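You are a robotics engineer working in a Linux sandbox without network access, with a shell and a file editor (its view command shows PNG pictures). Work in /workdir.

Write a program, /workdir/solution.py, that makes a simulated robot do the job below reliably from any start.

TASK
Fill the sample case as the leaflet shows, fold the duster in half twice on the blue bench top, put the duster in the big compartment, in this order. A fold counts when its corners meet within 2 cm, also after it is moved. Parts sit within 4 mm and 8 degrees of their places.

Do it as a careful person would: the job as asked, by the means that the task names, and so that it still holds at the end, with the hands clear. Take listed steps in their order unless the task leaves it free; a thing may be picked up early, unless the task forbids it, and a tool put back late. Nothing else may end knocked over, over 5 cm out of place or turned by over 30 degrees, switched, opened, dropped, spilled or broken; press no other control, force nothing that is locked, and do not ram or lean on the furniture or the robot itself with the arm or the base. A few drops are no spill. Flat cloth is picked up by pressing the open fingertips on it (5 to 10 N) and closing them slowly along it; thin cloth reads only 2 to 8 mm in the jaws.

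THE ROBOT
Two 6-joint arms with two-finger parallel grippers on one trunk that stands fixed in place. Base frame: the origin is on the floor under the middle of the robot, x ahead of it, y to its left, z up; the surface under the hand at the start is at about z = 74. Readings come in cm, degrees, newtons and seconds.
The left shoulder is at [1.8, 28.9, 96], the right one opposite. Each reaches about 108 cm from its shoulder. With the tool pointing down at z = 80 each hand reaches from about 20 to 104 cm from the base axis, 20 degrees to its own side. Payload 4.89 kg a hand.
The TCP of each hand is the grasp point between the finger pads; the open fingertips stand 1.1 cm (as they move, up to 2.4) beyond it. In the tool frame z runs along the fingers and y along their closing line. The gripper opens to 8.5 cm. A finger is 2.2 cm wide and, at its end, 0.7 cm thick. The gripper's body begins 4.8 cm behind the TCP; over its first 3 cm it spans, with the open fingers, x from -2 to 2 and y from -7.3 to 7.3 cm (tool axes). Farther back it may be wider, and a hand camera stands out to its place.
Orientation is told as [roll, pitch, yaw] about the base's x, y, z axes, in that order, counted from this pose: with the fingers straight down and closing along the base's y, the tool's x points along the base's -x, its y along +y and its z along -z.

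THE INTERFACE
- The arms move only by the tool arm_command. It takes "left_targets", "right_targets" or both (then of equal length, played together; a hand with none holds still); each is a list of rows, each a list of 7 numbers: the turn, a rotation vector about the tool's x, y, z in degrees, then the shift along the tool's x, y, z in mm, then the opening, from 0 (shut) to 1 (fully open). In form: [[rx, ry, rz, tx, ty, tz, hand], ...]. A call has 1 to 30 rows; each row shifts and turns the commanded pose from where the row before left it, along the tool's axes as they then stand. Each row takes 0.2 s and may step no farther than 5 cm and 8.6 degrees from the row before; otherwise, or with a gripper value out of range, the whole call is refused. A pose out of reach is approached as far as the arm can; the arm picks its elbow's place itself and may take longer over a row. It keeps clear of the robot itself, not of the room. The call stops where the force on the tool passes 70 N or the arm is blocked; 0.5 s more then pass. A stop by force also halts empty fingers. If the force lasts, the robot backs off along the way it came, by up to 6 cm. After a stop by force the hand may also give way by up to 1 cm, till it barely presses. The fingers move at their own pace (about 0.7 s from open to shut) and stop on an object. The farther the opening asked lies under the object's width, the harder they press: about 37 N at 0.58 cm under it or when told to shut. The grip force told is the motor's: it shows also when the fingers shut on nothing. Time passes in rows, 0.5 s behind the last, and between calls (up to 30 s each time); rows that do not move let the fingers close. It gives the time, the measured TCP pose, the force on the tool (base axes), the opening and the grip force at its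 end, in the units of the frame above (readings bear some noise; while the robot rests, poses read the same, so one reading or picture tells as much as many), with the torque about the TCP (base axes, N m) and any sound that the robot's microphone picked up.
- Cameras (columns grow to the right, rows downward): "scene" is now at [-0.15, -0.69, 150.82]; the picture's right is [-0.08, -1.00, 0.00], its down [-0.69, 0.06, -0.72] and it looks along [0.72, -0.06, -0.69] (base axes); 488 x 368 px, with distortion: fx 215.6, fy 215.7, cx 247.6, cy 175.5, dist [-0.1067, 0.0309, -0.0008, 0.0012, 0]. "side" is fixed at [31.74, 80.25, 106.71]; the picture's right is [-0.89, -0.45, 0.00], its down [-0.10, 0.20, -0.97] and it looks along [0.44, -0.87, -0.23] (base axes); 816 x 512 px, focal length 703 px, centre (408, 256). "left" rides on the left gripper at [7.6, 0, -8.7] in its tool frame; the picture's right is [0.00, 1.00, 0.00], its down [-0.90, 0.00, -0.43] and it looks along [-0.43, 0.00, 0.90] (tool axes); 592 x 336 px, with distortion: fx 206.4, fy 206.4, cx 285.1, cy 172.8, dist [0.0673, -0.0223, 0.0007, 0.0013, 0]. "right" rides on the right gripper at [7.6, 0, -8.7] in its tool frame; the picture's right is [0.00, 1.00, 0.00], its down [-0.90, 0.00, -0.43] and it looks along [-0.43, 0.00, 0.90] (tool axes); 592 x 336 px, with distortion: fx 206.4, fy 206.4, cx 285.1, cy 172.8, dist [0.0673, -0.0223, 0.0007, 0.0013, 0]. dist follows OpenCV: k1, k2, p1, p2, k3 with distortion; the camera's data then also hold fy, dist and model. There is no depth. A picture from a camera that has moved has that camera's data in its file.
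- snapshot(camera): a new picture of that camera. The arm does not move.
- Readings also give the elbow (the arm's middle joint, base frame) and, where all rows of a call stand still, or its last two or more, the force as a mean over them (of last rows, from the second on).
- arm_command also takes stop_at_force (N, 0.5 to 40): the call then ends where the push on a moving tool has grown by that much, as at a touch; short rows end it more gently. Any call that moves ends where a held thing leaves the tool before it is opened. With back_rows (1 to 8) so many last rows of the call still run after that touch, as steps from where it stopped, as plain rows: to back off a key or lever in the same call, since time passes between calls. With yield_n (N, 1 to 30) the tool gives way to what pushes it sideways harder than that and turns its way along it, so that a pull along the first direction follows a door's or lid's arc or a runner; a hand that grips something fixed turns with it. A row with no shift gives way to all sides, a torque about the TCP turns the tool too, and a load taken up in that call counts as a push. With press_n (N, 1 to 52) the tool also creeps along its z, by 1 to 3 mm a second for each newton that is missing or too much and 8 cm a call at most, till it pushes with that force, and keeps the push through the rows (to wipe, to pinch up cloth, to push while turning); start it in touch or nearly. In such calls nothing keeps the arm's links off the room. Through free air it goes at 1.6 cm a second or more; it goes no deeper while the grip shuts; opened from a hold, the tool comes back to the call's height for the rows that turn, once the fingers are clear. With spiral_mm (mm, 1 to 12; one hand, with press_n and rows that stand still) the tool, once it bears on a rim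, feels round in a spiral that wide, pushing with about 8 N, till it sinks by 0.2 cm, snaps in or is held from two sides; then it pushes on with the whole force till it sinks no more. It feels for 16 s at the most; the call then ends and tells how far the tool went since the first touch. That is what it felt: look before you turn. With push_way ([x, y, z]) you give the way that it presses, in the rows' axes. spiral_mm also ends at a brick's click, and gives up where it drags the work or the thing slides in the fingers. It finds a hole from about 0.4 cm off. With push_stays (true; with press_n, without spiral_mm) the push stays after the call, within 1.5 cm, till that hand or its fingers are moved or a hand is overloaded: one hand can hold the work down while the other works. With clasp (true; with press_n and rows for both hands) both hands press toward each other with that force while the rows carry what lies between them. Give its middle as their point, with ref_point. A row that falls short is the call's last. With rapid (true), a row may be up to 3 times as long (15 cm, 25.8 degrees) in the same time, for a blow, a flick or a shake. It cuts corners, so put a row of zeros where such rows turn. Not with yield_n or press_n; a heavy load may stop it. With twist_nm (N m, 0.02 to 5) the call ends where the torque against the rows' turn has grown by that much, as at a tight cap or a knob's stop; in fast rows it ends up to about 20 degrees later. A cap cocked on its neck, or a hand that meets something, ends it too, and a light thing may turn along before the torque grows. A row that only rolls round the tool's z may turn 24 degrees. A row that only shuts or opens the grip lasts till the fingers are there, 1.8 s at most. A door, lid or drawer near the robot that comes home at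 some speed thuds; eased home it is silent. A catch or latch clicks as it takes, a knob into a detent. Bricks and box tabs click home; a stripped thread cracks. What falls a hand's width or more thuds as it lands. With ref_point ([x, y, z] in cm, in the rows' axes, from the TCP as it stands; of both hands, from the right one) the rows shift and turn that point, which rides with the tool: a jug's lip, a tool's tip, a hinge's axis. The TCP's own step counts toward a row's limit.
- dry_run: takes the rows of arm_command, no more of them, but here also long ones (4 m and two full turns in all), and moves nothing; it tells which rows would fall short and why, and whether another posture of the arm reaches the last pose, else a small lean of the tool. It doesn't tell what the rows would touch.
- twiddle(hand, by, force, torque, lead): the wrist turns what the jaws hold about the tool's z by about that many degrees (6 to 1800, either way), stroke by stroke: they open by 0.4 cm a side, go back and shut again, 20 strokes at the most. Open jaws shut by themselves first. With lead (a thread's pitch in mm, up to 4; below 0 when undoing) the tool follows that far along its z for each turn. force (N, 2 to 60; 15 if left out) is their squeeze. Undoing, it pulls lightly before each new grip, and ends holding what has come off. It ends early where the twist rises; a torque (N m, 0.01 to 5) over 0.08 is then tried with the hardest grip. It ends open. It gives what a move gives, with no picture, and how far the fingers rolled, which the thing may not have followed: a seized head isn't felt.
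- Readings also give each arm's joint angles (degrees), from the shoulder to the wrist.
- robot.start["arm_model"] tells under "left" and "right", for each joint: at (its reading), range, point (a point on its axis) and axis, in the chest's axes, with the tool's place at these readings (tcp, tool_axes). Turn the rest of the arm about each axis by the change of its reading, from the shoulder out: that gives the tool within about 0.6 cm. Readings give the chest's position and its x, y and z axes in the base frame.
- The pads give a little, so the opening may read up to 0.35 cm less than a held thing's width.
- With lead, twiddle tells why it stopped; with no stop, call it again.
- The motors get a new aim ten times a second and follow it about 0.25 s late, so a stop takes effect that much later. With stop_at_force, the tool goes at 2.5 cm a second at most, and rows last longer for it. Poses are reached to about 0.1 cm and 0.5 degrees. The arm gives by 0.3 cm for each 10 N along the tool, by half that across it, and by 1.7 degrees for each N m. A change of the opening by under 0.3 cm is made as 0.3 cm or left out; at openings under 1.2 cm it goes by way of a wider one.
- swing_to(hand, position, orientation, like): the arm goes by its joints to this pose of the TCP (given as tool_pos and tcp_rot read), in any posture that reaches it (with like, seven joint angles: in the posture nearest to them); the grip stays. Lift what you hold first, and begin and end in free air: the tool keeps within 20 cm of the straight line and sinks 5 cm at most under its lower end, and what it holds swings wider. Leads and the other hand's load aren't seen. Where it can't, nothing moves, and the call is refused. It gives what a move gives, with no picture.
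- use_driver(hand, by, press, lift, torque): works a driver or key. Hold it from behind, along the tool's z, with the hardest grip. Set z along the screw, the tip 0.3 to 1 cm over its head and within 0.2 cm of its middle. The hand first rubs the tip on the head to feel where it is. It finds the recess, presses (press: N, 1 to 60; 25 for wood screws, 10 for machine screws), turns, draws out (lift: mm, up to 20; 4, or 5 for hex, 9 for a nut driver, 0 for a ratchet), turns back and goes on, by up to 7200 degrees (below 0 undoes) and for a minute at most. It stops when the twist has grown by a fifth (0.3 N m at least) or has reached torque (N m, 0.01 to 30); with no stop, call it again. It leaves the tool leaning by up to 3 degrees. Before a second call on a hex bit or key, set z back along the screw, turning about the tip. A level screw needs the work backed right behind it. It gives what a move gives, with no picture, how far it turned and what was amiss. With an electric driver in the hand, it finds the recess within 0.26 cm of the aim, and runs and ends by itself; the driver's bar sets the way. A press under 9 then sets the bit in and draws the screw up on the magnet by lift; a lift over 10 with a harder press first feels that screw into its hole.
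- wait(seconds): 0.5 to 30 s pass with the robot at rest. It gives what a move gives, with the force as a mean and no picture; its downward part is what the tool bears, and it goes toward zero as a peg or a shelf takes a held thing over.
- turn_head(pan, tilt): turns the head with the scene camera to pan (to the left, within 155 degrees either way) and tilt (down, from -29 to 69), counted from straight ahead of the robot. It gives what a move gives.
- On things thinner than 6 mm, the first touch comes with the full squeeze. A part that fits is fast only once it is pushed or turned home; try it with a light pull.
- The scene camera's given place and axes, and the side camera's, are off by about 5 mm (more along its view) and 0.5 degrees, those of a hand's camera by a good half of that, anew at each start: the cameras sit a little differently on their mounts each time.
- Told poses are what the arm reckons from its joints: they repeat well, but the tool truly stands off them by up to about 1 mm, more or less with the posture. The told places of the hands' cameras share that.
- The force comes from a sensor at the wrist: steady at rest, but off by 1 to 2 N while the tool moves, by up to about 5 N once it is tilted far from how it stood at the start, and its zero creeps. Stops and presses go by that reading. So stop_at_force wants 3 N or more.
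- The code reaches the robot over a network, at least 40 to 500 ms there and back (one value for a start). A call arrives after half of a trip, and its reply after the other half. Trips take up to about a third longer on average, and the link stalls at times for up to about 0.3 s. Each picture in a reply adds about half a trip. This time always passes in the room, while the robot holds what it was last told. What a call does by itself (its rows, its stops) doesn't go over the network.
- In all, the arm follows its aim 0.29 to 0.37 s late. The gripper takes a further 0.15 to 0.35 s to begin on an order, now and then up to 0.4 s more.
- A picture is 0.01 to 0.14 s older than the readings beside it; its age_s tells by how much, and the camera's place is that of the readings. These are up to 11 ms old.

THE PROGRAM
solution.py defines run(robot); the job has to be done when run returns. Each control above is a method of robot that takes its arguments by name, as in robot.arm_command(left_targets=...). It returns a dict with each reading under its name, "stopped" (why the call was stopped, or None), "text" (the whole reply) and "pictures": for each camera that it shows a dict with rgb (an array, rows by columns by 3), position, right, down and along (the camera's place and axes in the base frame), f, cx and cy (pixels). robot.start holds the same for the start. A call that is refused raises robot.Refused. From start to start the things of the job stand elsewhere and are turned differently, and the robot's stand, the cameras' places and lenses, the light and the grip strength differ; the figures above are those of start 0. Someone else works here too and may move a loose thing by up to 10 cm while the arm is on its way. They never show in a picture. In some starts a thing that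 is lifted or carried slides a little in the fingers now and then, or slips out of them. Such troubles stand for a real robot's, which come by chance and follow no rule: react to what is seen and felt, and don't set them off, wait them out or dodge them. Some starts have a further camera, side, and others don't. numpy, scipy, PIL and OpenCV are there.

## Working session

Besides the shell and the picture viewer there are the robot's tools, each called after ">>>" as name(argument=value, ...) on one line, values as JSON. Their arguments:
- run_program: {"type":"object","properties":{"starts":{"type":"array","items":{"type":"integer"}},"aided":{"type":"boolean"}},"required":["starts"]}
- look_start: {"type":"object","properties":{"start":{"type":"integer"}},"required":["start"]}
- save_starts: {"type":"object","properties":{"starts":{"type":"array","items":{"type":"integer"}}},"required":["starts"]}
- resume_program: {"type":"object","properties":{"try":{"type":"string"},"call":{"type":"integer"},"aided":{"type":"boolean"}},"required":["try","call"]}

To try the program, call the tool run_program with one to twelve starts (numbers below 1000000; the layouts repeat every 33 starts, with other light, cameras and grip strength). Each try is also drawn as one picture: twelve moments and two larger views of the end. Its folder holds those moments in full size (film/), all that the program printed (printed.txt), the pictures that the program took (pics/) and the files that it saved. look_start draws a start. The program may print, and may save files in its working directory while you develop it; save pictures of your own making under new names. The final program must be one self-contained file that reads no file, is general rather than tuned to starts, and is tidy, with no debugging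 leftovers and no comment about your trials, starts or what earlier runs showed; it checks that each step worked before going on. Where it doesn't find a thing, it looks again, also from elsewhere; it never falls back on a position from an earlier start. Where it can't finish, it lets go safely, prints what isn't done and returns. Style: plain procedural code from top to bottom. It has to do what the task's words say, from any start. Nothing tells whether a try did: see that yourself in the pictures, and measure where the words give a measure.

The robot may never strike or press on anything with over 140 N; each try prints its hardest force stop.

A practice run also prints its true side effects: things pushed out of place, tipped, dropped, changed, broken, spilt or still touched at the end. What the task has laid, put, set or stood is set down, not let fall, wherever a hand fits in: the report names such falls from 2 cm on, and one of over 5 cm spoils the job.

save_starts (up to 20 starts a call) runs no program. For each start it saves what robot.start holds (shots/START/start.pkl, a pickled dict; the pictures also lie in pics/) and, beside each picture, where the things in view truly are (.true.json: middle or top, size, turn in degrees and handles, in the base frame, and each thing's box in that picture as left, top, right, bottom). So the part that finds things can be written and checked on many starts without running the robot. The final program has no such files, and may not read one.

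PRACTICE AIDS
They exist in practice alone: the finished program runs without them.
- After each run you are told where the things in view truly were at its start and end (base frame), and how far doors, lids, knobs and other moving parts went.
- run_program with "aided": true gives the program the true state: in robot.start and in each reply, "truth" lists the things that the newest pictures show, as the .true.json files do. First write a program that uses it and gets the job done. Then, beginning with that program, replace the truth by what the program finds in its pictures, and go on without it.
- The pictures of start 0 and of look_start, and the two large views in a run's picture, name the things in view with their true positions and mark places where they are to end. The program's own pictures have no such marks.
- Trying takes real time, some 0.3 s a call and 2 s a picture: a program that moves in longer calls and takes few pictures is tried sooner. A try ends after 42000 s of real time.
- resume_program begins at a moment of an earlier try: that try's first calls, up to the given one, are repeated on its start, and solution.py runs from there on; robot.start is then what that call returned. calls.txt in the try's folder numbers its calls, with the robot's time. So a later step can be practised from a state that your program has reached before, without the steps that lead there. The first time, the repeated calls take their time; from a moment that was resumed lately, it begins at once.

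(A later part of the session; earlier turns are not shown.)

>>> run_program(starts=[3,7,15,17,22,24,25,26], aided=true)

```text
start 3: the program ran to its end; ended at 1280 s after 728 calls; force stops 0; side effects: none; picture: runs/009_start3/film.png
truly, at the start (base frame, cm): sample case middle [83.3, 12.6, 75.1], turned -93.0 degrees; neon sample middle [85.8, -15.9, 74.8], turned -173.0 degrees; neon sample middle [70.5, -18.9, 74.8], turned 154.0 degrees; neon sample middle [64.4, -6.1, 74.8], turned -92.0 degrees; neon sample middle [83.0, -24.7, 74.8], turned -101.0 degrees; neon sample middle [67.6, -30.8, 74.8], turned 65.0 degrees; neon sample middle [71.5, -39.5, 74.8], turned 4.0 degrees; neon sample middle [74.0, -8.4, 74.8], turned -96.0 degrees; neon sample middle [78.2, -28.4, 74.8], turned -88.0 degrees; remote middle [93.4, -17.0, 74.8], turned 14.0 degrees; battery pack middle [88.1, -32.9, 75.1], turned 134.0 degrees; duster middle [77.5, 35.8, 75.7], its own corners [[72.0, 44.6, 74.7], [77.5, 39.4, 74.1], [86.7, 32.3, 74.1], [81.7, 45.0, 74.3]], 25% lying open; blue bench top top [94.0, 20.0, 74.0], turned -90.0 degrees; big compartment top [77.5, 16.9, 74.5], turned -93.0 degrees
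truly, at the end (base frame, cm): sample case middle [82.0, 12.7, 75.1], turned -95.0 degrees; neon sample middle [93.2, 23.3, 75.3], turned -95.0 degrees; neon sample middle [93.0, 20.0, 75.3], turned -95.0 degrees; neon sample middle [92.8, 16.8, 75.3], turned -95.0 degrees; neon sample middle [92.4, 13.5, 75.3], turned -95.0 degrees; neon sample middle [92.1, 10.2, 75.3], turned 85.0 degrees; neon sample middle [91.9, 6.9, 75.3], turned 85.0 degrees; neon sample middle [91.6, 3.6, 75.3], turned -95.0 degrees; neon sample middle [91.4, 0.3, 75.3], turned -95.0 degrees; remote middle [80.0, 2.9, 75.3], turned -95.0 degrees; battery pack middle [70.1, 1.1, 76.4], turned 86.0 degrees; duster middle [77.5, 35.8, 75.7], its own corners [[72.0, 44.6, 74.7], [77.5, 39.4, 74.1], [86.7, 32.3, 74.1], [81.7, 45.0, 74.3]], 25% lying open; blue bench top top [94.0, 20.0, 74.0], turned -90.0 degrees; big compartment top [76.4, 17.2, 74.5], turned -95.0 degrees; marker middle [70.1, -79.8, 74.8], turned 5.0 degrees; torch middle [70.0, -87.0, 75.2], turned -6.0 degrees

start 7: the program ran to its end; ended at 1104 s after 553 calls; force stops 0; side effects: none; picture: runs/009_start7/film.png
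truly, at the start (base frame, cm): sample case middle [80.0, -8.9, 75.1], turned 107.0 degrees; neon sample middle [96.4, -42.1, 74.8], turned -30.0 degrees; neon sample middle [62.4, -32.9, 74.8], turned 162.0 degrees; neon sample middle [88.6, -55.9, 74.8], turned 107.0 degrees; neon sample middle [70.6, -40.1, 74.8], turned -109.0 degrees; neon sample middle [79.6, -45.7, 74.8], turned -98.0 degrees; neon sample middle [89.6, -41.1, 74.8], turned -164.0 degrees; neon sample middle [78.7, -52.9, 74.8], turned 11.0 degrees; neon sample middle [68.1, -55.3, 74.8], turned -171.0 degrees; remote middle [81.8, -35.6, 74.8], turned -4.0 degrees; battery pack middle [69.9, -46.4, 75.1], turned -44.0 degrees; duster middle [81.5, 26.0, 75.7], its own corners [[75.8, 35.0, 76.0], [80.5, 27.7, 74.1], [90.8, 21.4, 74.7], [82.2, 34.7, 74.1]], 24% lying open; blue bench top top [94.0, 0.0, 74.0], turned -90.0 degrees; big compartment top [86.9, -11.0, 74.5], turned 107.0 degrees
truly, at the end (base frame, cm): sample case middle [79.4, -9.0, 75.1], turned 108.0 degrees; neon sample middle [73.0, -23.3, 75.3], turned -72.0 degrees; neon sample middle [72.0, -20.0, 75.3], turned 108.0 degrees; neon sample middle [71.0, -16.9, 75.3], turned 108.0 degrees; neon sample middle [70.0, -13.7, 75.3], turned -72.0 degrees; neon sample middle [69.0, -10.6, 75.3], turned -72.0 degrees; neon sample middle [68.0, -7.4, 75.3], turned -73.0 degrees; neon sample middle [66.9, -4.3, 75.3], turned 107.0 degrees; neon sample middle [65.9, -1.2, 75.3], turned -73.0 degrees; remote middle [77.5, 0.9, 75.3], turned 107.0 degrees; battery pack middle [86.3, 3.7, 75.6], turned -72.0 degrees; duster middle [81.5, 26.0, 75.7], its own corners [[75.8, 35.0, 76.0], [80.5, 27.7, 74.1], [90.8, 21.4, 74.7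], [82.2, 34.7, 74.1]], 24% lying open; blue bench top top [94.0, 0.0, 74.0], turned -90.0 degrees; big compartment top [86.3, -11.0, 74.5], turned 108.0 degrees

start 15: the program ran to its end; ended at 3522 s after 1753 calls; force stops 13, the hardest at 85 N; side effects: none; picture: runs/009_start15/film.png
truly, at the start (base frame, cm): sample case middle [79.5, 2.5, 75.1], turned 4.0 degrees; neon sample middle [88.2, -19.2, 74.8], turned 110.0 degrees; neon sample middle [60.3, -36.0, 74.8], turned -3.0 degrees; neon sample middle [77.2, -23.3, 74.8], turned -96.0 degrees; neon sample middle [74.2, -41.6, 74.8], turned -96.0 degrees; neon sample middle [90.5, -46.7, 74.8], turned -141.0 degrees; neon sample middle [103.3, -38.9, 74.8], turned -12.0 degrees; neon sample middle [73.2, -34.4, 74.8], turned 122.0 degrees; neon sample middle [64.3, -38.7, 74.8], turned -168.0 degrees; remote middle [100.5, -25.6, 74.8], turned 18.0 degrees; battery pack middle [91.4, -33.1, 75.1], turned 170.0 degrees; duster middle [80.0, 35.2, 76.6], its own corners [[77.6, 45.2, 76.2], [82.0, 38.6, 74.1], [87.0, 29.0, 74.1], [77.9, 39.1, 76.7]], 18% lying open; blue bench top top [94.0, 10.0, 74.0], turned -90.0 degrees; big compartment top [75.9, -3.8, 74.5], turned 4.0 degrees
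truly, at the end (base frame, cm): sample case middle [79.0, 2.5, 75.1], turned 1.0 degrees; neon sample middle [67.2, 12.6, 75.3], turned 1.0 degrees; neon sample middle [70.5, 12.7, 75.3], turned -179.0 degrees; neon sample middle [73.8, 12.8, 75.3], turned 1.0 degrees; neon sample middle [77.1, 12.8, 75.3], turned 1.0 degrees; neon sample middle [80.5, 13.0, 75.3], turned 1.0 degrees; neon sample middle [83.7, 13.0, 75.3], turned 1.0 degrees; neon sample middle [87.1, 13.1, 75.3], turned -179.0 degrees; neon sample middle [90.4, 13.3, 75.3], turned 1.0 degrees; remote middle [88.9, 1.4, 75.3], turned -179.0 degrees; battery pack middle [89.3, -7.8, 75.6], turned -179.0 degrees; duster middle [80.0, 35.2, 76.6], its own corners [[77.6, 45.2, 76.2], [82.0, 38.6, 74.1], [87.0, 29.0, 74.1], [77.9, 39.1, 76.7]], 18% lying open; blue bench top top [94.0, 10.0, 74.0], turned -90.0 degrees; big compartment top [75.1, -3.5, 74.5], turned 1.0 degrees

start 17: the program ran to its end; ended at 956 s after 581 calls; force stops 0; side effects: none; picture: runs/009_start17/film.png
truly, at the start (base frame, cm): sample case middle [82.2, -0.5, 75.1], turned 93.0 degrees; neon sample middle [92.5, -24.3, 74.8], turned -58.0 degrees; neon sample middle [70.3, -45.9, 74.8], turned -56.0 degrees; neon sample middle [71.4, -27.9, 74.8], turned -47.0 degrees; neon sample middle [78.9, -31.1, 74.8], turned -171.0 degrees; neon sample middle [69.0, -19.3, 74.8], turned -107.0 degrees; neon sample middle [85.9, -46.0, 74.8], turned 88.0 degrees; neon sample middle [80.9, -40.6, 74.8], turned -88.0 degrees; neon sample middle [82.6, -22.3, 74.8], turned 125.0 degrees; remote middle [93.4, -34.2, 74.8], turned -55.0 degrees; battery pack middle [103.0, -20.1, 75.1], turned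 -51.0 degrees; duster middle [88.6, 32.0, 75.8], its own corners [[80.0, 37.7, 74.8], [88.0, 36.0, 74.1], [99.7, 33.8, 74.4], [81.5, 37.3, 75.5]], 21% lying open; blue bench top top [99.0, 10.0, 74.0], turned -90.0 degrees; big compartment top [88.4, -4.2, 74.5], turned 93.0 degrees
truly, at the end (base frame, cm): sample case middle [81.4, -0.6, 75.1], turned 93.0 degrees; neon sample middle [71.7, -12.7, 75.3], turned -87.0 degrees; neon sample middle [71.4, -9.4, 75.3], turned -87.0 degrees; neon sample middle [71.2, -6.1, 75.3], turned -87.0 degrees; neon sample middle [71.1, -2.7, 75.3], turned -87.0 degrees; neon sample middle [70.9, 0.5, 75.3], turned -87.0 degrees; neon sample middle [70.7, 3.9, 75.3], turned 93.0 degrees; neon sample middle [70.5, 7.1, 75.3], turned -87.0 degrees; neon sample middle [70.4, 10.4, 75.3], turned 92.0 degrees; remote middle [82.0, 9.5, 75.3], turned -87.0 degrees; battery pack middle [91.2, 10.0, 75.6], turned 93.0 degrees; duster middle [88.6, 32.0, 75.8], its own corners [[80.0, 37.7, 74.8], [88.0, 36.0, 74.1], [99.7, 33.8, 74.4], [81.5, 37.3, 75.5]], 21% lying open; blue bench top top [99.0, 10.0, 74.0], turned -90.0 degrees; big compartment top [87.6, -4.2, 74.5], turned 93.0 degrees

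start 22: the program ran to its end; ended at 475 s after 293 calls; force stops 0; side effects: none; picture: runs/009_start22/film.png
truly, at the start (base frame, cm): sample case middle [77.4, 7.6, 75.1], turned -174.0 degrees; neon sample middle [67.7, -42.6, 74.8], turned -88.0 degrees; neon sample middle [66.9, -24.7, 74.8], turned -84.0 degrees; neon sample middle [65.4, -16.0, 74.8], turned -72.0 degrees; neon sample middle [75.0, -19.9, 74.8], turned -174.0 degrees; neon sample middle [63.1, -31.3, 74.8], turned -138.0 degrees; neon sample middle [72.8, -35.1, 74.8], turned 133.0 degrees; neon sample middle [80.1, -17.0, 74.8], turned 29.0 degrees; neon sample middle [65.6, -20.4, 74.8], turned -95.0 degrees; remote middle [94.8, -33.5, 74.8], turned -133.0 degrees; battery pack middle [87.3, -19.4, 75.1], turned 76.0 degrees; duster middle [86.1, 39.0, 76.1], its own corners [[78.4, 45.0, 76.1], [85.4, 42.9, 74.1], [95.0, 40.0, 74.1], [82.1, 46.1, 74.9]], 20% lying open; blue bench top top [94.0, 15.0, 74.0], turned -90.0 degrees; big compartment top [80.7, 14.0, 74.5], turned -174.0 degrees
truly, at the end (base frame, cm): sample case middle [77.4, 7.6, 75.1], turned -174.0 degrees; neon sample middle [90.0, -1.6, 75.3], turned 6.0 degrees; neon sample middle [86.7, -2.0, 75.3], turned 6.0 degrees; neon sample middle [83.4, -2.3, 75.3], turned 6.0 degrees; neon sample middle [80.2, -2.7, 75.3], turned -174.0 degrees; neon sample middle [76.8, -3.0, 75.3], turned 6.0 degrees; neon sample middle [73.6, -3.3, 75.3], turned -174.0 degrees; neon sample middle [70.3, -3.7, 75.3], turned -174.0 degrees; neon sample middle [67.1, -4.0, 75.3], turned 6.0 degrees; remote middle [67.4, 7.6, 75.3], turned 6.0 degrees; battery pack middle [66.3, 17.0, 75.6], turned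 -173.0 degrees; duster middle [86.1, 39.0, 76.1], its own corners [[78.4, 45.0, 76.1], [85.4, 42.9, 74.1], [95.0, 40.0, 74.1], [82.1, 46.1, 74.9]], 20% lying open; blue bench top top [94.0, 15.0, 74.0], turned -90.0 degrees; big compartment top [80.7, 14.0, 74.5], turned -174.0 degrees

start 24: the program ran to its end; ended at 966 s after 570 calls; force stops 0; side effects: none; picture: runs/009_start24/film.png
truly, at the start (base frame, cm): sample case middle [87.0, 3.2, 75.1], turned -98.0 degrees; neon sample middle [95.2, -19.1, 74.8], turned -116.0 degrees; neon sample middle [82.6, -38.0, 74.8], turned -69.0 degrees; neon sample middle [77.4, -23.3, 74.8], turned -75.0 degrees; neon sample middle [96.2, -39.6, 74.8], turned -160.0 degrees; neon sample middle [80.6, -45.7, 74.8], turned 137.0 degrees; neon sample middle [104.1, -34.1, 74.8], turned 17.0 degrees; neon sample middle [69.5, -38.8, 74.8], turned 83.0 degrees; neon sample middle [72.1, -32.3, 74.8], turned -140.0 degrees; remote middle [85.8, -26.7, 74.8], turned -15.0 degrees; battery pack middle [88.7, -44.4, 75.1], turned -12.0 degrees; duster middle [87.1, 34.7, 75.7], its own corners [[81.7, 44.0, 76.6], [86.6, 36.3, 74.1], [96.0, 31.5, 74.1], [87.4, 44.0, 74.5]], 25% lying open; blue bench top top [99.0, 10.0, 74.0], turned -90.0 degrees; big compartment top [81.6, 8.0, 74.5], turned -98.0 degrees
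truly, at the end (base frame, cm): sample case middle [85.6, -4.3, 75.1], turned -87.0 degrees; neon sample middle [95.4, 7.6, 75.3], turned 92.0 degrees; neon sample middle [95.5, 4.4, 75.3], turned -87.0 degrees; neon sample middle [95.7, 1.1, 75.3], turned -88.0 degrees; neon sample middle [95.8, -2.2, 75.3], turned -88.0 degrees; neon sample middle [96.0, -5.5, 75.3], turned 93.0 degrees; neon sample middle [96.1, -8.8, 75.3], turned 92.0 degrees; neon sample middle [96.3, -12.0, 75.3], turned -87.0 degrees; neon sample middle [96.5, -15.3, 75.3], turned -87.0 degrees; remote middle [84.9, -14.4, 75.3], turned -87.0 degrees; battery pack middle [77.0, -14.8, 76.1], turned -87.0 degrees; duster middle [87.1, 34.7, 75.7], its own corners [[81.7, 44.0, 76.6], [86.6, 36.3, 74.1], [96.0, 31.5, 74.1], [87.4, 44.0, 74.5]], 25% lying open; blue bench top top [99.0, 10.0, 74.0], turned -90.0 degrees; big compartment top [79.4, -0.6, 74.5], turned -87.0 degrees

start 25: the program ran to its end; ended at 786 s after 466 calls; force stops 0; side effects: none; picture: runs/009_start25/film.png
truly, at the start (base frame, cm): sample case middle [81.0, -5.0, 75.1], turned 175.0 degrees; neon sample middle [98.3, -43.0, 74.8], turned 1.0 degrees; neon sample middle [71.9, -38.7, 74.8], turned 144.0 degrees; neon sample middle [95.6, -29.3, 74.8], turned -159.0 degrees; neon sample middle [104.1, -17.4, 74.8], turned -157.0 degrees; neon sample middle [67.3, -49.8, 74.8], turned 131.0 degrees; neon sample middle [82.2, -39.6, 74.8], turned -107.0 degrees; neon sample middle [91.7, -41.3, 74.8], turned -177.0 degrees; neon sample middle [76.4, -54.7, 74.8], turned 16.0 degrees; remote middle [84.1, -31.0, 74.8], turned 51.0 degrees; battery pack middle [87.6, -49.3, 75.1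], turned -6.0 degrees; duster middle [91.8, 30.0, 76.0], its own corners [[83.3, 36.5, 75.4], [91.4, 33.7, 74.1], [101.4, 31.6, 74.1], [86.4, 36.6, 74.8]], 20% lying open; blue bench top top [99.0, 5.0, 74.0], turned -90.0 degrees; big compartment top [85.5, 0.6, 74.5], turned 175.0 degrees
truly, at the end (base frame, cm): sample case middle [74.7, -3.8, 75.1], turned 160.0 degrees; neon sample middle [81.9, -17.6, 75.3], turned -20.0 degrees; neon sample middle [78.8, -16.4, 75.3], turned 160.0 degrees; neon sample middle [75.7, -15.3, 75.3], turned -20.0 degrees; neon sample middle [72.6, -14.2, 75.3], turned 160.0 degrees; neon sample middle [69.6, -13.1, 75.3], turned 160.0 degrees; neon sample middle [66.4, -11.9, 75.3], turned -20.0 degrees; neon sample middle [63.3, -10.8, 75.3], turned -21.0 degrees; neon sample middle [60.3, -9.6, 75.3], turned 160.0 degrees; remote middle [65.6, 0.7, 75.3], turned 160.0 degrees; battery pack middle [70.3, 12.0, 76.6], turned 132.0 degrees; duster middle [91.8, 30.0, 76.0], its own corners [[83.3, 36.5, 75.4], [91.4, 33.7, 74.1], [101.4, 31.6, 74.1], [86.4, 36.6, 74.8]], 20% lying open; blue bench top top [99.0, 5.0, 74.0], turned -90.0 degrees; big compartment top [80.5, 0.5, 74.5], turned 160.0 degrees

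start 26: the program ran to its end; ended at 1541 s after 890 calls; force stops 0; side effects: none; picture: runs/009_start26/film.png
truly, at the start (base frame, cm): sample case middle [82.0, 8.4, 75.1], turned -92.0 degrees; neon sample middle [85.8, -26.2, 74.8], turned -146.0 degrees; neon sample middle [76.6, -31.2, 74.8], turned -76.0 degrees; neon sample middle [81.9, -15.7, 74.8], turned -95.0 degrees; neon sample middle [92.5, -17.0, 74.8], turned 106.0 degrees; neon sample middle [72.4, -38.7, 74.8], turned -3.0 degrees; neon sample middle [65.1, -25.1, 74.8], turned 0.0 degrees; neon sample middle [79.2, -23.4, 74.8], turned 175.0 degrees; neon sample middle [80.6, -10.0, 74.8], turned -95.0 degrees; remote middle [97.9, -30.5, 74.8], turned -94.0 degrees; battery pack middle [107.6, -26.8, 75.1], turned 54.0 degrees; duster middle [88.3, 32.0, 76.3], its own corners [[86.7, 42.2, 74.3], [89.2, 33.6, 74.1], [94.2, 24.6, 74.1], [87.1, 37.2, 77.5]], 21% lying open; blue bench top top [99.0, 15.0, 74.0], turned -90.0 degrees; big compartment top [76.2, 12.6, 74.5], turned -92.0 degrees
truly, at the end (base frame, cm): sample case middle [81.3, 8.4, 75.1], turned -93.0 degrees; neon sample middle [92.3, 19.3, 75.3], turned -93.0 degrees; neon sample middle [92.0, 16.0, 75.3], turned -94.0 degrees; neon sample middle [91.9, 12.7, 75.3], turned -93.0 degrees; neon sample middle [91.7, 9.4, 75.3], turned 87.0 degrees; neon sample middle [91.5, 6.1, 75.3], turned 86.0 degrees; neon sample middle [91.3, 2.8, 75.3], turned 87.0 degrees; neon sample middle [91.1, -0.4, 75.3], turned 86.0 degrees; neon sample middle [90.9, -3.6, 75.3], turned -93.0 degrees; remote middle [79.4, -1.5, 75.3], turned -94.0 degrees; battery pack middle [70.1, -0.9, 75.6], turned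 86.0 degrees; duster middle [88.3, 32.0, 76.3], its own corners [[86.7, 42.2, 74.3], [89.2, 33.6, 74.1], [94.2, 24.6, 74.1], [87.1, 37.2, 77.5]], 21% lying open; blue bench top top [99.0, 15.0, 74.0], turned -90.0 degrees; big compartment top [75.5, 12.7, 74.5], turned -93.0 degrees; marker middle [75.1, -84.8, 74.8], turned 5.0 degrees
```

```bash
cd /workdir; ls; ls runs; wc -l dev/*.py; nproc
```

```text
__pycache__
b.sh
dev
mont.py
pics
runs
shots
solution.py
start0
summ.py
tmp
vw.py
003_start0
004_start0
004_start1
004_start3
004_start4
005_start1
005_start12
005_start13
005_start4
005_start5
005_start9
006_start16
006_start18
006_start20
006_start7
007_start12
007_start18
007_start20
007_start21
007_start3
007_start4
007_start5
007_start7
008_start0
008_start1
008_start16
008_start17
008_start2
008_start20
008_start22
008_start4
008_start5
008_start6
008_start7
008_start8
009_start15
009_start17
009_start22
009_start24
009_start25
009_start26
009_start3
009_start7
  112 dev/base0.py
   45 dev/cl0.py
   36 dev/const.py
  218 dev/core.py
   28 dev/dbg.py
   16 dev/e1.py
   24 dev/e2.py
   39 dev/e3.py
   59 dev/e4.py
   27 dev/e5.py
   12 dev/lay.py
    7 dev/m1.py
   25 dev/off.py
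   97 dev/p1.py
  381 dev/parts.py
  305 dev/see.py
   16 dev/t1.py
   10 dev/t10.py
   15 dev/t11.py
   22 dev/t2.py
   16 dev/t3.py
   14 dev/t4.py
    9 dev/t5.py
   25 dev/t6.py
   10 dev/t7.py
   34 dev/t8.py
   15 dev/t9.py
    8 dev/t_kin.py
 1625 total
2
```

```bash
cd /workdir; cat dev/const.py dev/core.py
```

```text
import cv2
import numpy as np
from scipy.spatial.transform import Rotation

# Lengths are in cm and angles in degrees, all in the base frame.
HANDS = ('left', 'right')
SIDE = {'left': 1.0, 'right': -1.0}
OTHER = {'left': 'right', 'right': 'left'}
DOWN = np.diag([-1.0, 1.0, -1.0])
JAWS = 8.5
CAMERA = np.array([7.6, 0.0, -8.7])

# The heights of the bench top, of the pockets' floor and of the foam.
BENCH, FLOOR, FOAM = 74.0, 74.5, 75.3
# The height at which a part's underside is carried.
CARRY = 77.4
# The parts in the leaflet's order: their width, length and height, and the middle of their pockets in the case's frame.
STICKS = ('red', 'orange', 'yellow', 'green', 'blue', 'purple', 'pink', 'white')
PARTS = STICKS + ('battery pack', 'remote')
SIZE = {**{name: (1.2, 8.0, 1.5) for name in STICKS}, 'battery pack': (3.0, 5.0, 2.2), 'remote': (3.4, 8.0, 1.7)}
PLACE = {**{name: (3.272 * (k - 3.5), 10.4) for k, name in enumerate(STICKS)},
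         'battery pack': (9.93, -10.35), 'remote': (9.93, -1.12), 'duster': (-4.0, -6.0)}
PLAY = 0.15
DOME = 0.25
ON_ITS_SIDE = 1.32
DIP = 9.0
# Half sizes of the case, of its big compartment and of the battery's label.
CASE = np.array([14.5, 16.5])
COMPARTMENT = np.array([9.78, 9.8])
LABEL = np.array([1.75, 1.15])
# Each thing's colour in full light, in a picture that is balanced on the bench top.
COLOUR = {'red': (262, 69, 62), 'orange': (290, 170, 66), 'yellow': (284, 264, 82), 'green': (74, 220, 110),
          'blue': (69, 152, 275), 'purple': (183, 102, 252), 'pink': (292, 194, 254), 'white': (283, 285, 287),
          'bench': (100, 147, 200)}

state = {}


# ---------------------------------------------------------------- geometry

def unit(v):
    v = np.asarray(v, float)
    return v / max(np.linalg.norm(v), 1e-9)


def heading(degrees):
    return np.array([np.cos(np.radians(degrees)), np.sin(np.radians(degrees))])


def bearing(v):
    return float(np.degrees(np.arctan2(v[1], v[0])))


def across(v):
    return np.array([-v[1], v[0]])


def wrap(angle, period=360.0):
    return (angle + period / 2) % period - period / 2


def pose(xy, z, yaw=0.0, lean=(0.0, 0.0)):
    """A tool pose: x, y, z, yaw, and the degrees by which the fingers lean toward +x and +y."""
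    return np.array([xy[0], xy[1], z, yaw, lean[0], lean[1]], float)


def axes(q):
    lean = Rotation.from_rotvec([q[5], -q[4], 0.0], degrees=True)
    return (lean * Rotation.from_euler('z', q[3], degrees=True)).as_matrix() @ DOWN


def shoulder(hand):
    return np.array([6.0, 42.0 * SIDE[hand], 96.0])


def posture(hand, q):
    """The arm's span from shoulder to wrist, the bearing of its plane, and its last two joint angles."""
    R = axes(q)
    wrist = q[:3] - 24.2 * R[:, 2] - shoulder(hand)
    offset = -13.4 * SIDE[hand]
    plane = bearing(wrist) - np.degrees(np.arcsin(np.clip(offset / np.hypot(*wrist[:2]), -1, 1)))
    normal = np.append(across(heading(plane)), 0.0)
    link = unit(np.cross(R[:, 2], normal))
    span = np.linalg.norm(wrist - 10.0 * link - offset * normal)
    bend = np.degrees(np.arccos(np.clip(R[:, 2] @ normal, -1, 1)))
    roll = np.degrees(np.arctan2(R[:, 1] @ link, -R[:, 0] @ link))
    return span, plane, bend, roll


def reachable(hand, q, span=80.6):
    got, _, bend, roll = posture(hand, q)
    return 25.0 < got < span and 20.0 < bend < 160.0 and abs(roll) < 160.0


def unwound(hand, q):
    """The same pose with its yaw counted so that the wrist gets there without meeting its stop."""
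    q = q.copy()
    _, plane, _, roll = posture(hand, q)
    q[3] = plane - roll + wrap(q[3] - plane + roll)
    return q


# ---------------------------------------------------------------- moving

def call(name, **arguments):
    reply = getattr(state['robot'], name)(**arguments)
    state['now'] = {**state['now'], **reply}
    return reply


def where(hand):
    now = state['now']
    R = Rotation.from_euler('xyz', now[hand + '_tcp_rot'], degrees=True).as_matrix() @ DOWN
    lean = unit(R[:2, 2]) * np.degrees(np.arccos(np.clip(-R[2, 2], -1, 1)))
    upright = axes(pose((0, 0), 0, 0, lean)) @ DOWN
    yaw = bearing(-(upright.T @ R)[:, 0])
    position = now[hand + '_tool_pos']
    return unwound(hand, pose(position[:2], position[2], yaw, lean))


def gap(hand):
    return state['now'][hand + '_finger_gap']


def row(a, b, opening):
    Ra = axes(a)
    turn = Rotation.from_matrix(Ra.T @ axes(b)).as_rotvec(degrees=True)
    return [float(v) for v in (*turn, *(Ra.T @ (b[:3] - a[:3]) * 10), np.clip(opening / JAWS, 0, 1))]


def move(paths, opening=None, step=4.8, **options):
    """Takes each hand of paths through its list of poses, the hands in step. Returns why it stopped, if it did."""
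    if opening is not None:
        state['opening'].update({hand: opening for hand in paths})
    last = {hand: where(hand) for hand in paths}
    rows = {hand: [] for hand in paths}
    for goals in zip(*paths.values()):
        goals = {hand: unwound(hand, q) for hand, q in zip(paths, goals)}
        count = 1
        for hand, q in goals.items():
            change = q - last[hand]
            turn = np.hypot(change[3], np.linalg.norm(change[4:])) + 0.25 * np.linalg.norm(change[4:])
            count = max(count, int(np.ceil(max(np.linalg.norm(change[:3]) / step, turn / 8.2))))
        for hand, q in goals.items():
            way = np.linspace(last[hand], q, count + 1)
            rows[hand] += [row(a, b, state['opening'][hand]) for a, b in zip(way, way[1:])]
        last = goals
    for first in range(0, len(next(iter(rows.values()))), 30):
        reply = call('arm_command', **{hand + '_targets': rows[hand][first:first + 30] for hand in rows}, **options)
        if reply['stopped']:
            return reply['stopped']
    return None


def go(hand, *path, **options):
    return move({hand: path}, **options)


def jaws(hands, *openings, **options):
    """Works the fingers through these openings while the hands stay."""
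    for hand in hands:
        state['opening'][hand] = openings[-1]
    rows = [[0.0] * 6 + [float(np.clip(o / JAWS, 0, 1))] for o in openings]
    return call('arm_command', **{hand + '_targets': rows for hand in hands}, **options)['stopped']


def shifted(q, dx=0.0, dy=0.0, dz=0.0):
    return q + [dx, dy, dz, 0, 0, 0]


def drawn_back(q, distance):
    return shifted(q, *(-distance * axes(q)[:, 2]))


def at_height(q, z):
    return pose(q, z, q[3], q[4:])


def leaning(hand, xy, z, yaw, least=0.0):
    """The pose at this place that leans outward just as far as the arm's reach asks."""
    outward = unit(np.asarray(xy[:2]) - shoulder(hand)[:2])
    for lean in np.arange(least, 56.0, 2.5):
        q = pose(xy, z, yaw, outward * lean)
        if reachable(hand, q):
            break
    return q


def finger_length(opening):
    """How far the fingertips stand beyond the TCP."""
    return np.sqrt(5.715 ** 2 - (opening / 2 - 0.6) ** 2) - 3.285


def tips_at(xy, z, yaw, opening, pitch=0.0, roll=0.0):
    """The pose with the fingertips' middle over xy and their lowest corner at z."""
    q = pose(xy, z, yaw, heading(yaw) * pitch + heading(yaw + 90) * roll)
    R = axes(q)
    q[:3] -= finger_length(opening) * R[:, 2]
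    q[2] += 1.1 * abs(R[2, 0]) + (opening / 2 + 0.7) * abs(R[2, 1])
    return q


def viewing(hand, target, yaw, distance, aside=0.0):
    """A pose from which the hand's camera sees the target clear of the fingers, or None."""
    for pitch in range(0, 46, 5):
        q = pose(target, target[2], yaw, heading(yaw) * pitch)
        q[:3] -= axes(q) @ (CAMERA + distance * unit([-0.18, 0, 1]) + [0, aside, 0])
        if reachable(hand, q) and q[2] > 82 and (q[:3] + axes(q) @ CAMERA)[0] < 100:
            return q
    return None


def travel(hand, *path, **options):
    """Takes an empty hand along a path, first up and clear of the things on the bench."""
    q = where(hand)
    return go(hand, *([at_height(q, 85)] if q[2] < 84 else []), *path, **options)


def park(hand):
    rest = pose((52, 57 * SIDE[hand]), 100)
    if np.linalg.norm(where(hand)[:3] - rest[:3]) > 1:
        travel(hand, at_height(where(hand), max(where(hand)[2], 90)), rest)


# ---------------------------------------------------------------- seeing

def project(picture, points):
    """Pixels of points in a picture; far outside it for points that the camera does not face."""
    rel = np.asarray(points, float) - picture['position']
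    depth = rel @ picture['along']
    x, y = (rel @ picture[k] / np.maximum(depth, 1e-3) for k in ('right', 'down'))
    r2 = x * x + y * y
    k1, k2, p1, p2, k3 = picture.get('dist', (0, 0, 0, 0, 0))
    radial = 1 + r2 * (k1 + r2 * (k2 + r2 * k3))
    u = (x * radial + 2 * p1 * x * y + p2 * (r2 + 2 * x * x)) * picture['f'] + picture['cx']
    v = (y * radial + 2 * p2 * x * y + p1 * (r2 + 2 * y * y)) * picture.get('fy', picture['f']) + picture['cy']
    return np.where(((depth > 0.5) & (r2 < 3.2))[..., None], np.stack([u, v], -1), -1e4)


def unproject(picture, pixels, z):
    """Where the rays through these pixels meet the level z."""
    K = np.array([[picture['f'], 0, picture['cx']], [0, picture.get('fy', picture['f']), picture['cy']], [0, 0, 1.0]])
    flat = cv2.undistortPointsIter(np.asarray(pixels, float).reshape(-1, 1, 2), K,
                                   np.asarray(picture.get('dist', np.zeros(5)), float), None, None,
                                   (cv2.TERM_CRITERIA_COUNT, 20, 0)).reshape(-1, 2)
    rays = flat[:, :1] * picture['right'] + flat[:, 1:] * picture['down'] + picture['along']
    return (picture['position'] + rays * ((z - picture['position'][2]) / np.minimum(rays[:, 2:], -1e-3)))[:, :2]


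def plan_view(picture, image, origin, size, cell, z):
    """An image from this picture's camera, redrawn on the level z: x runs down the rows, y along the columns."""
    x, y = np.meshgrid(*(origin[k] + cell * np.arange(int(size[k] / cell)) for k in (0, 1)), indexing='ij')
    uv = project(picture, np.stack([x, y, np.full_like(x, z)], -1)).astype(np.float32)
    return cv2.remap(image, uv[..., 0], uv[..., 1], cv2.INTER_LINEAR, borderValue=0)
```

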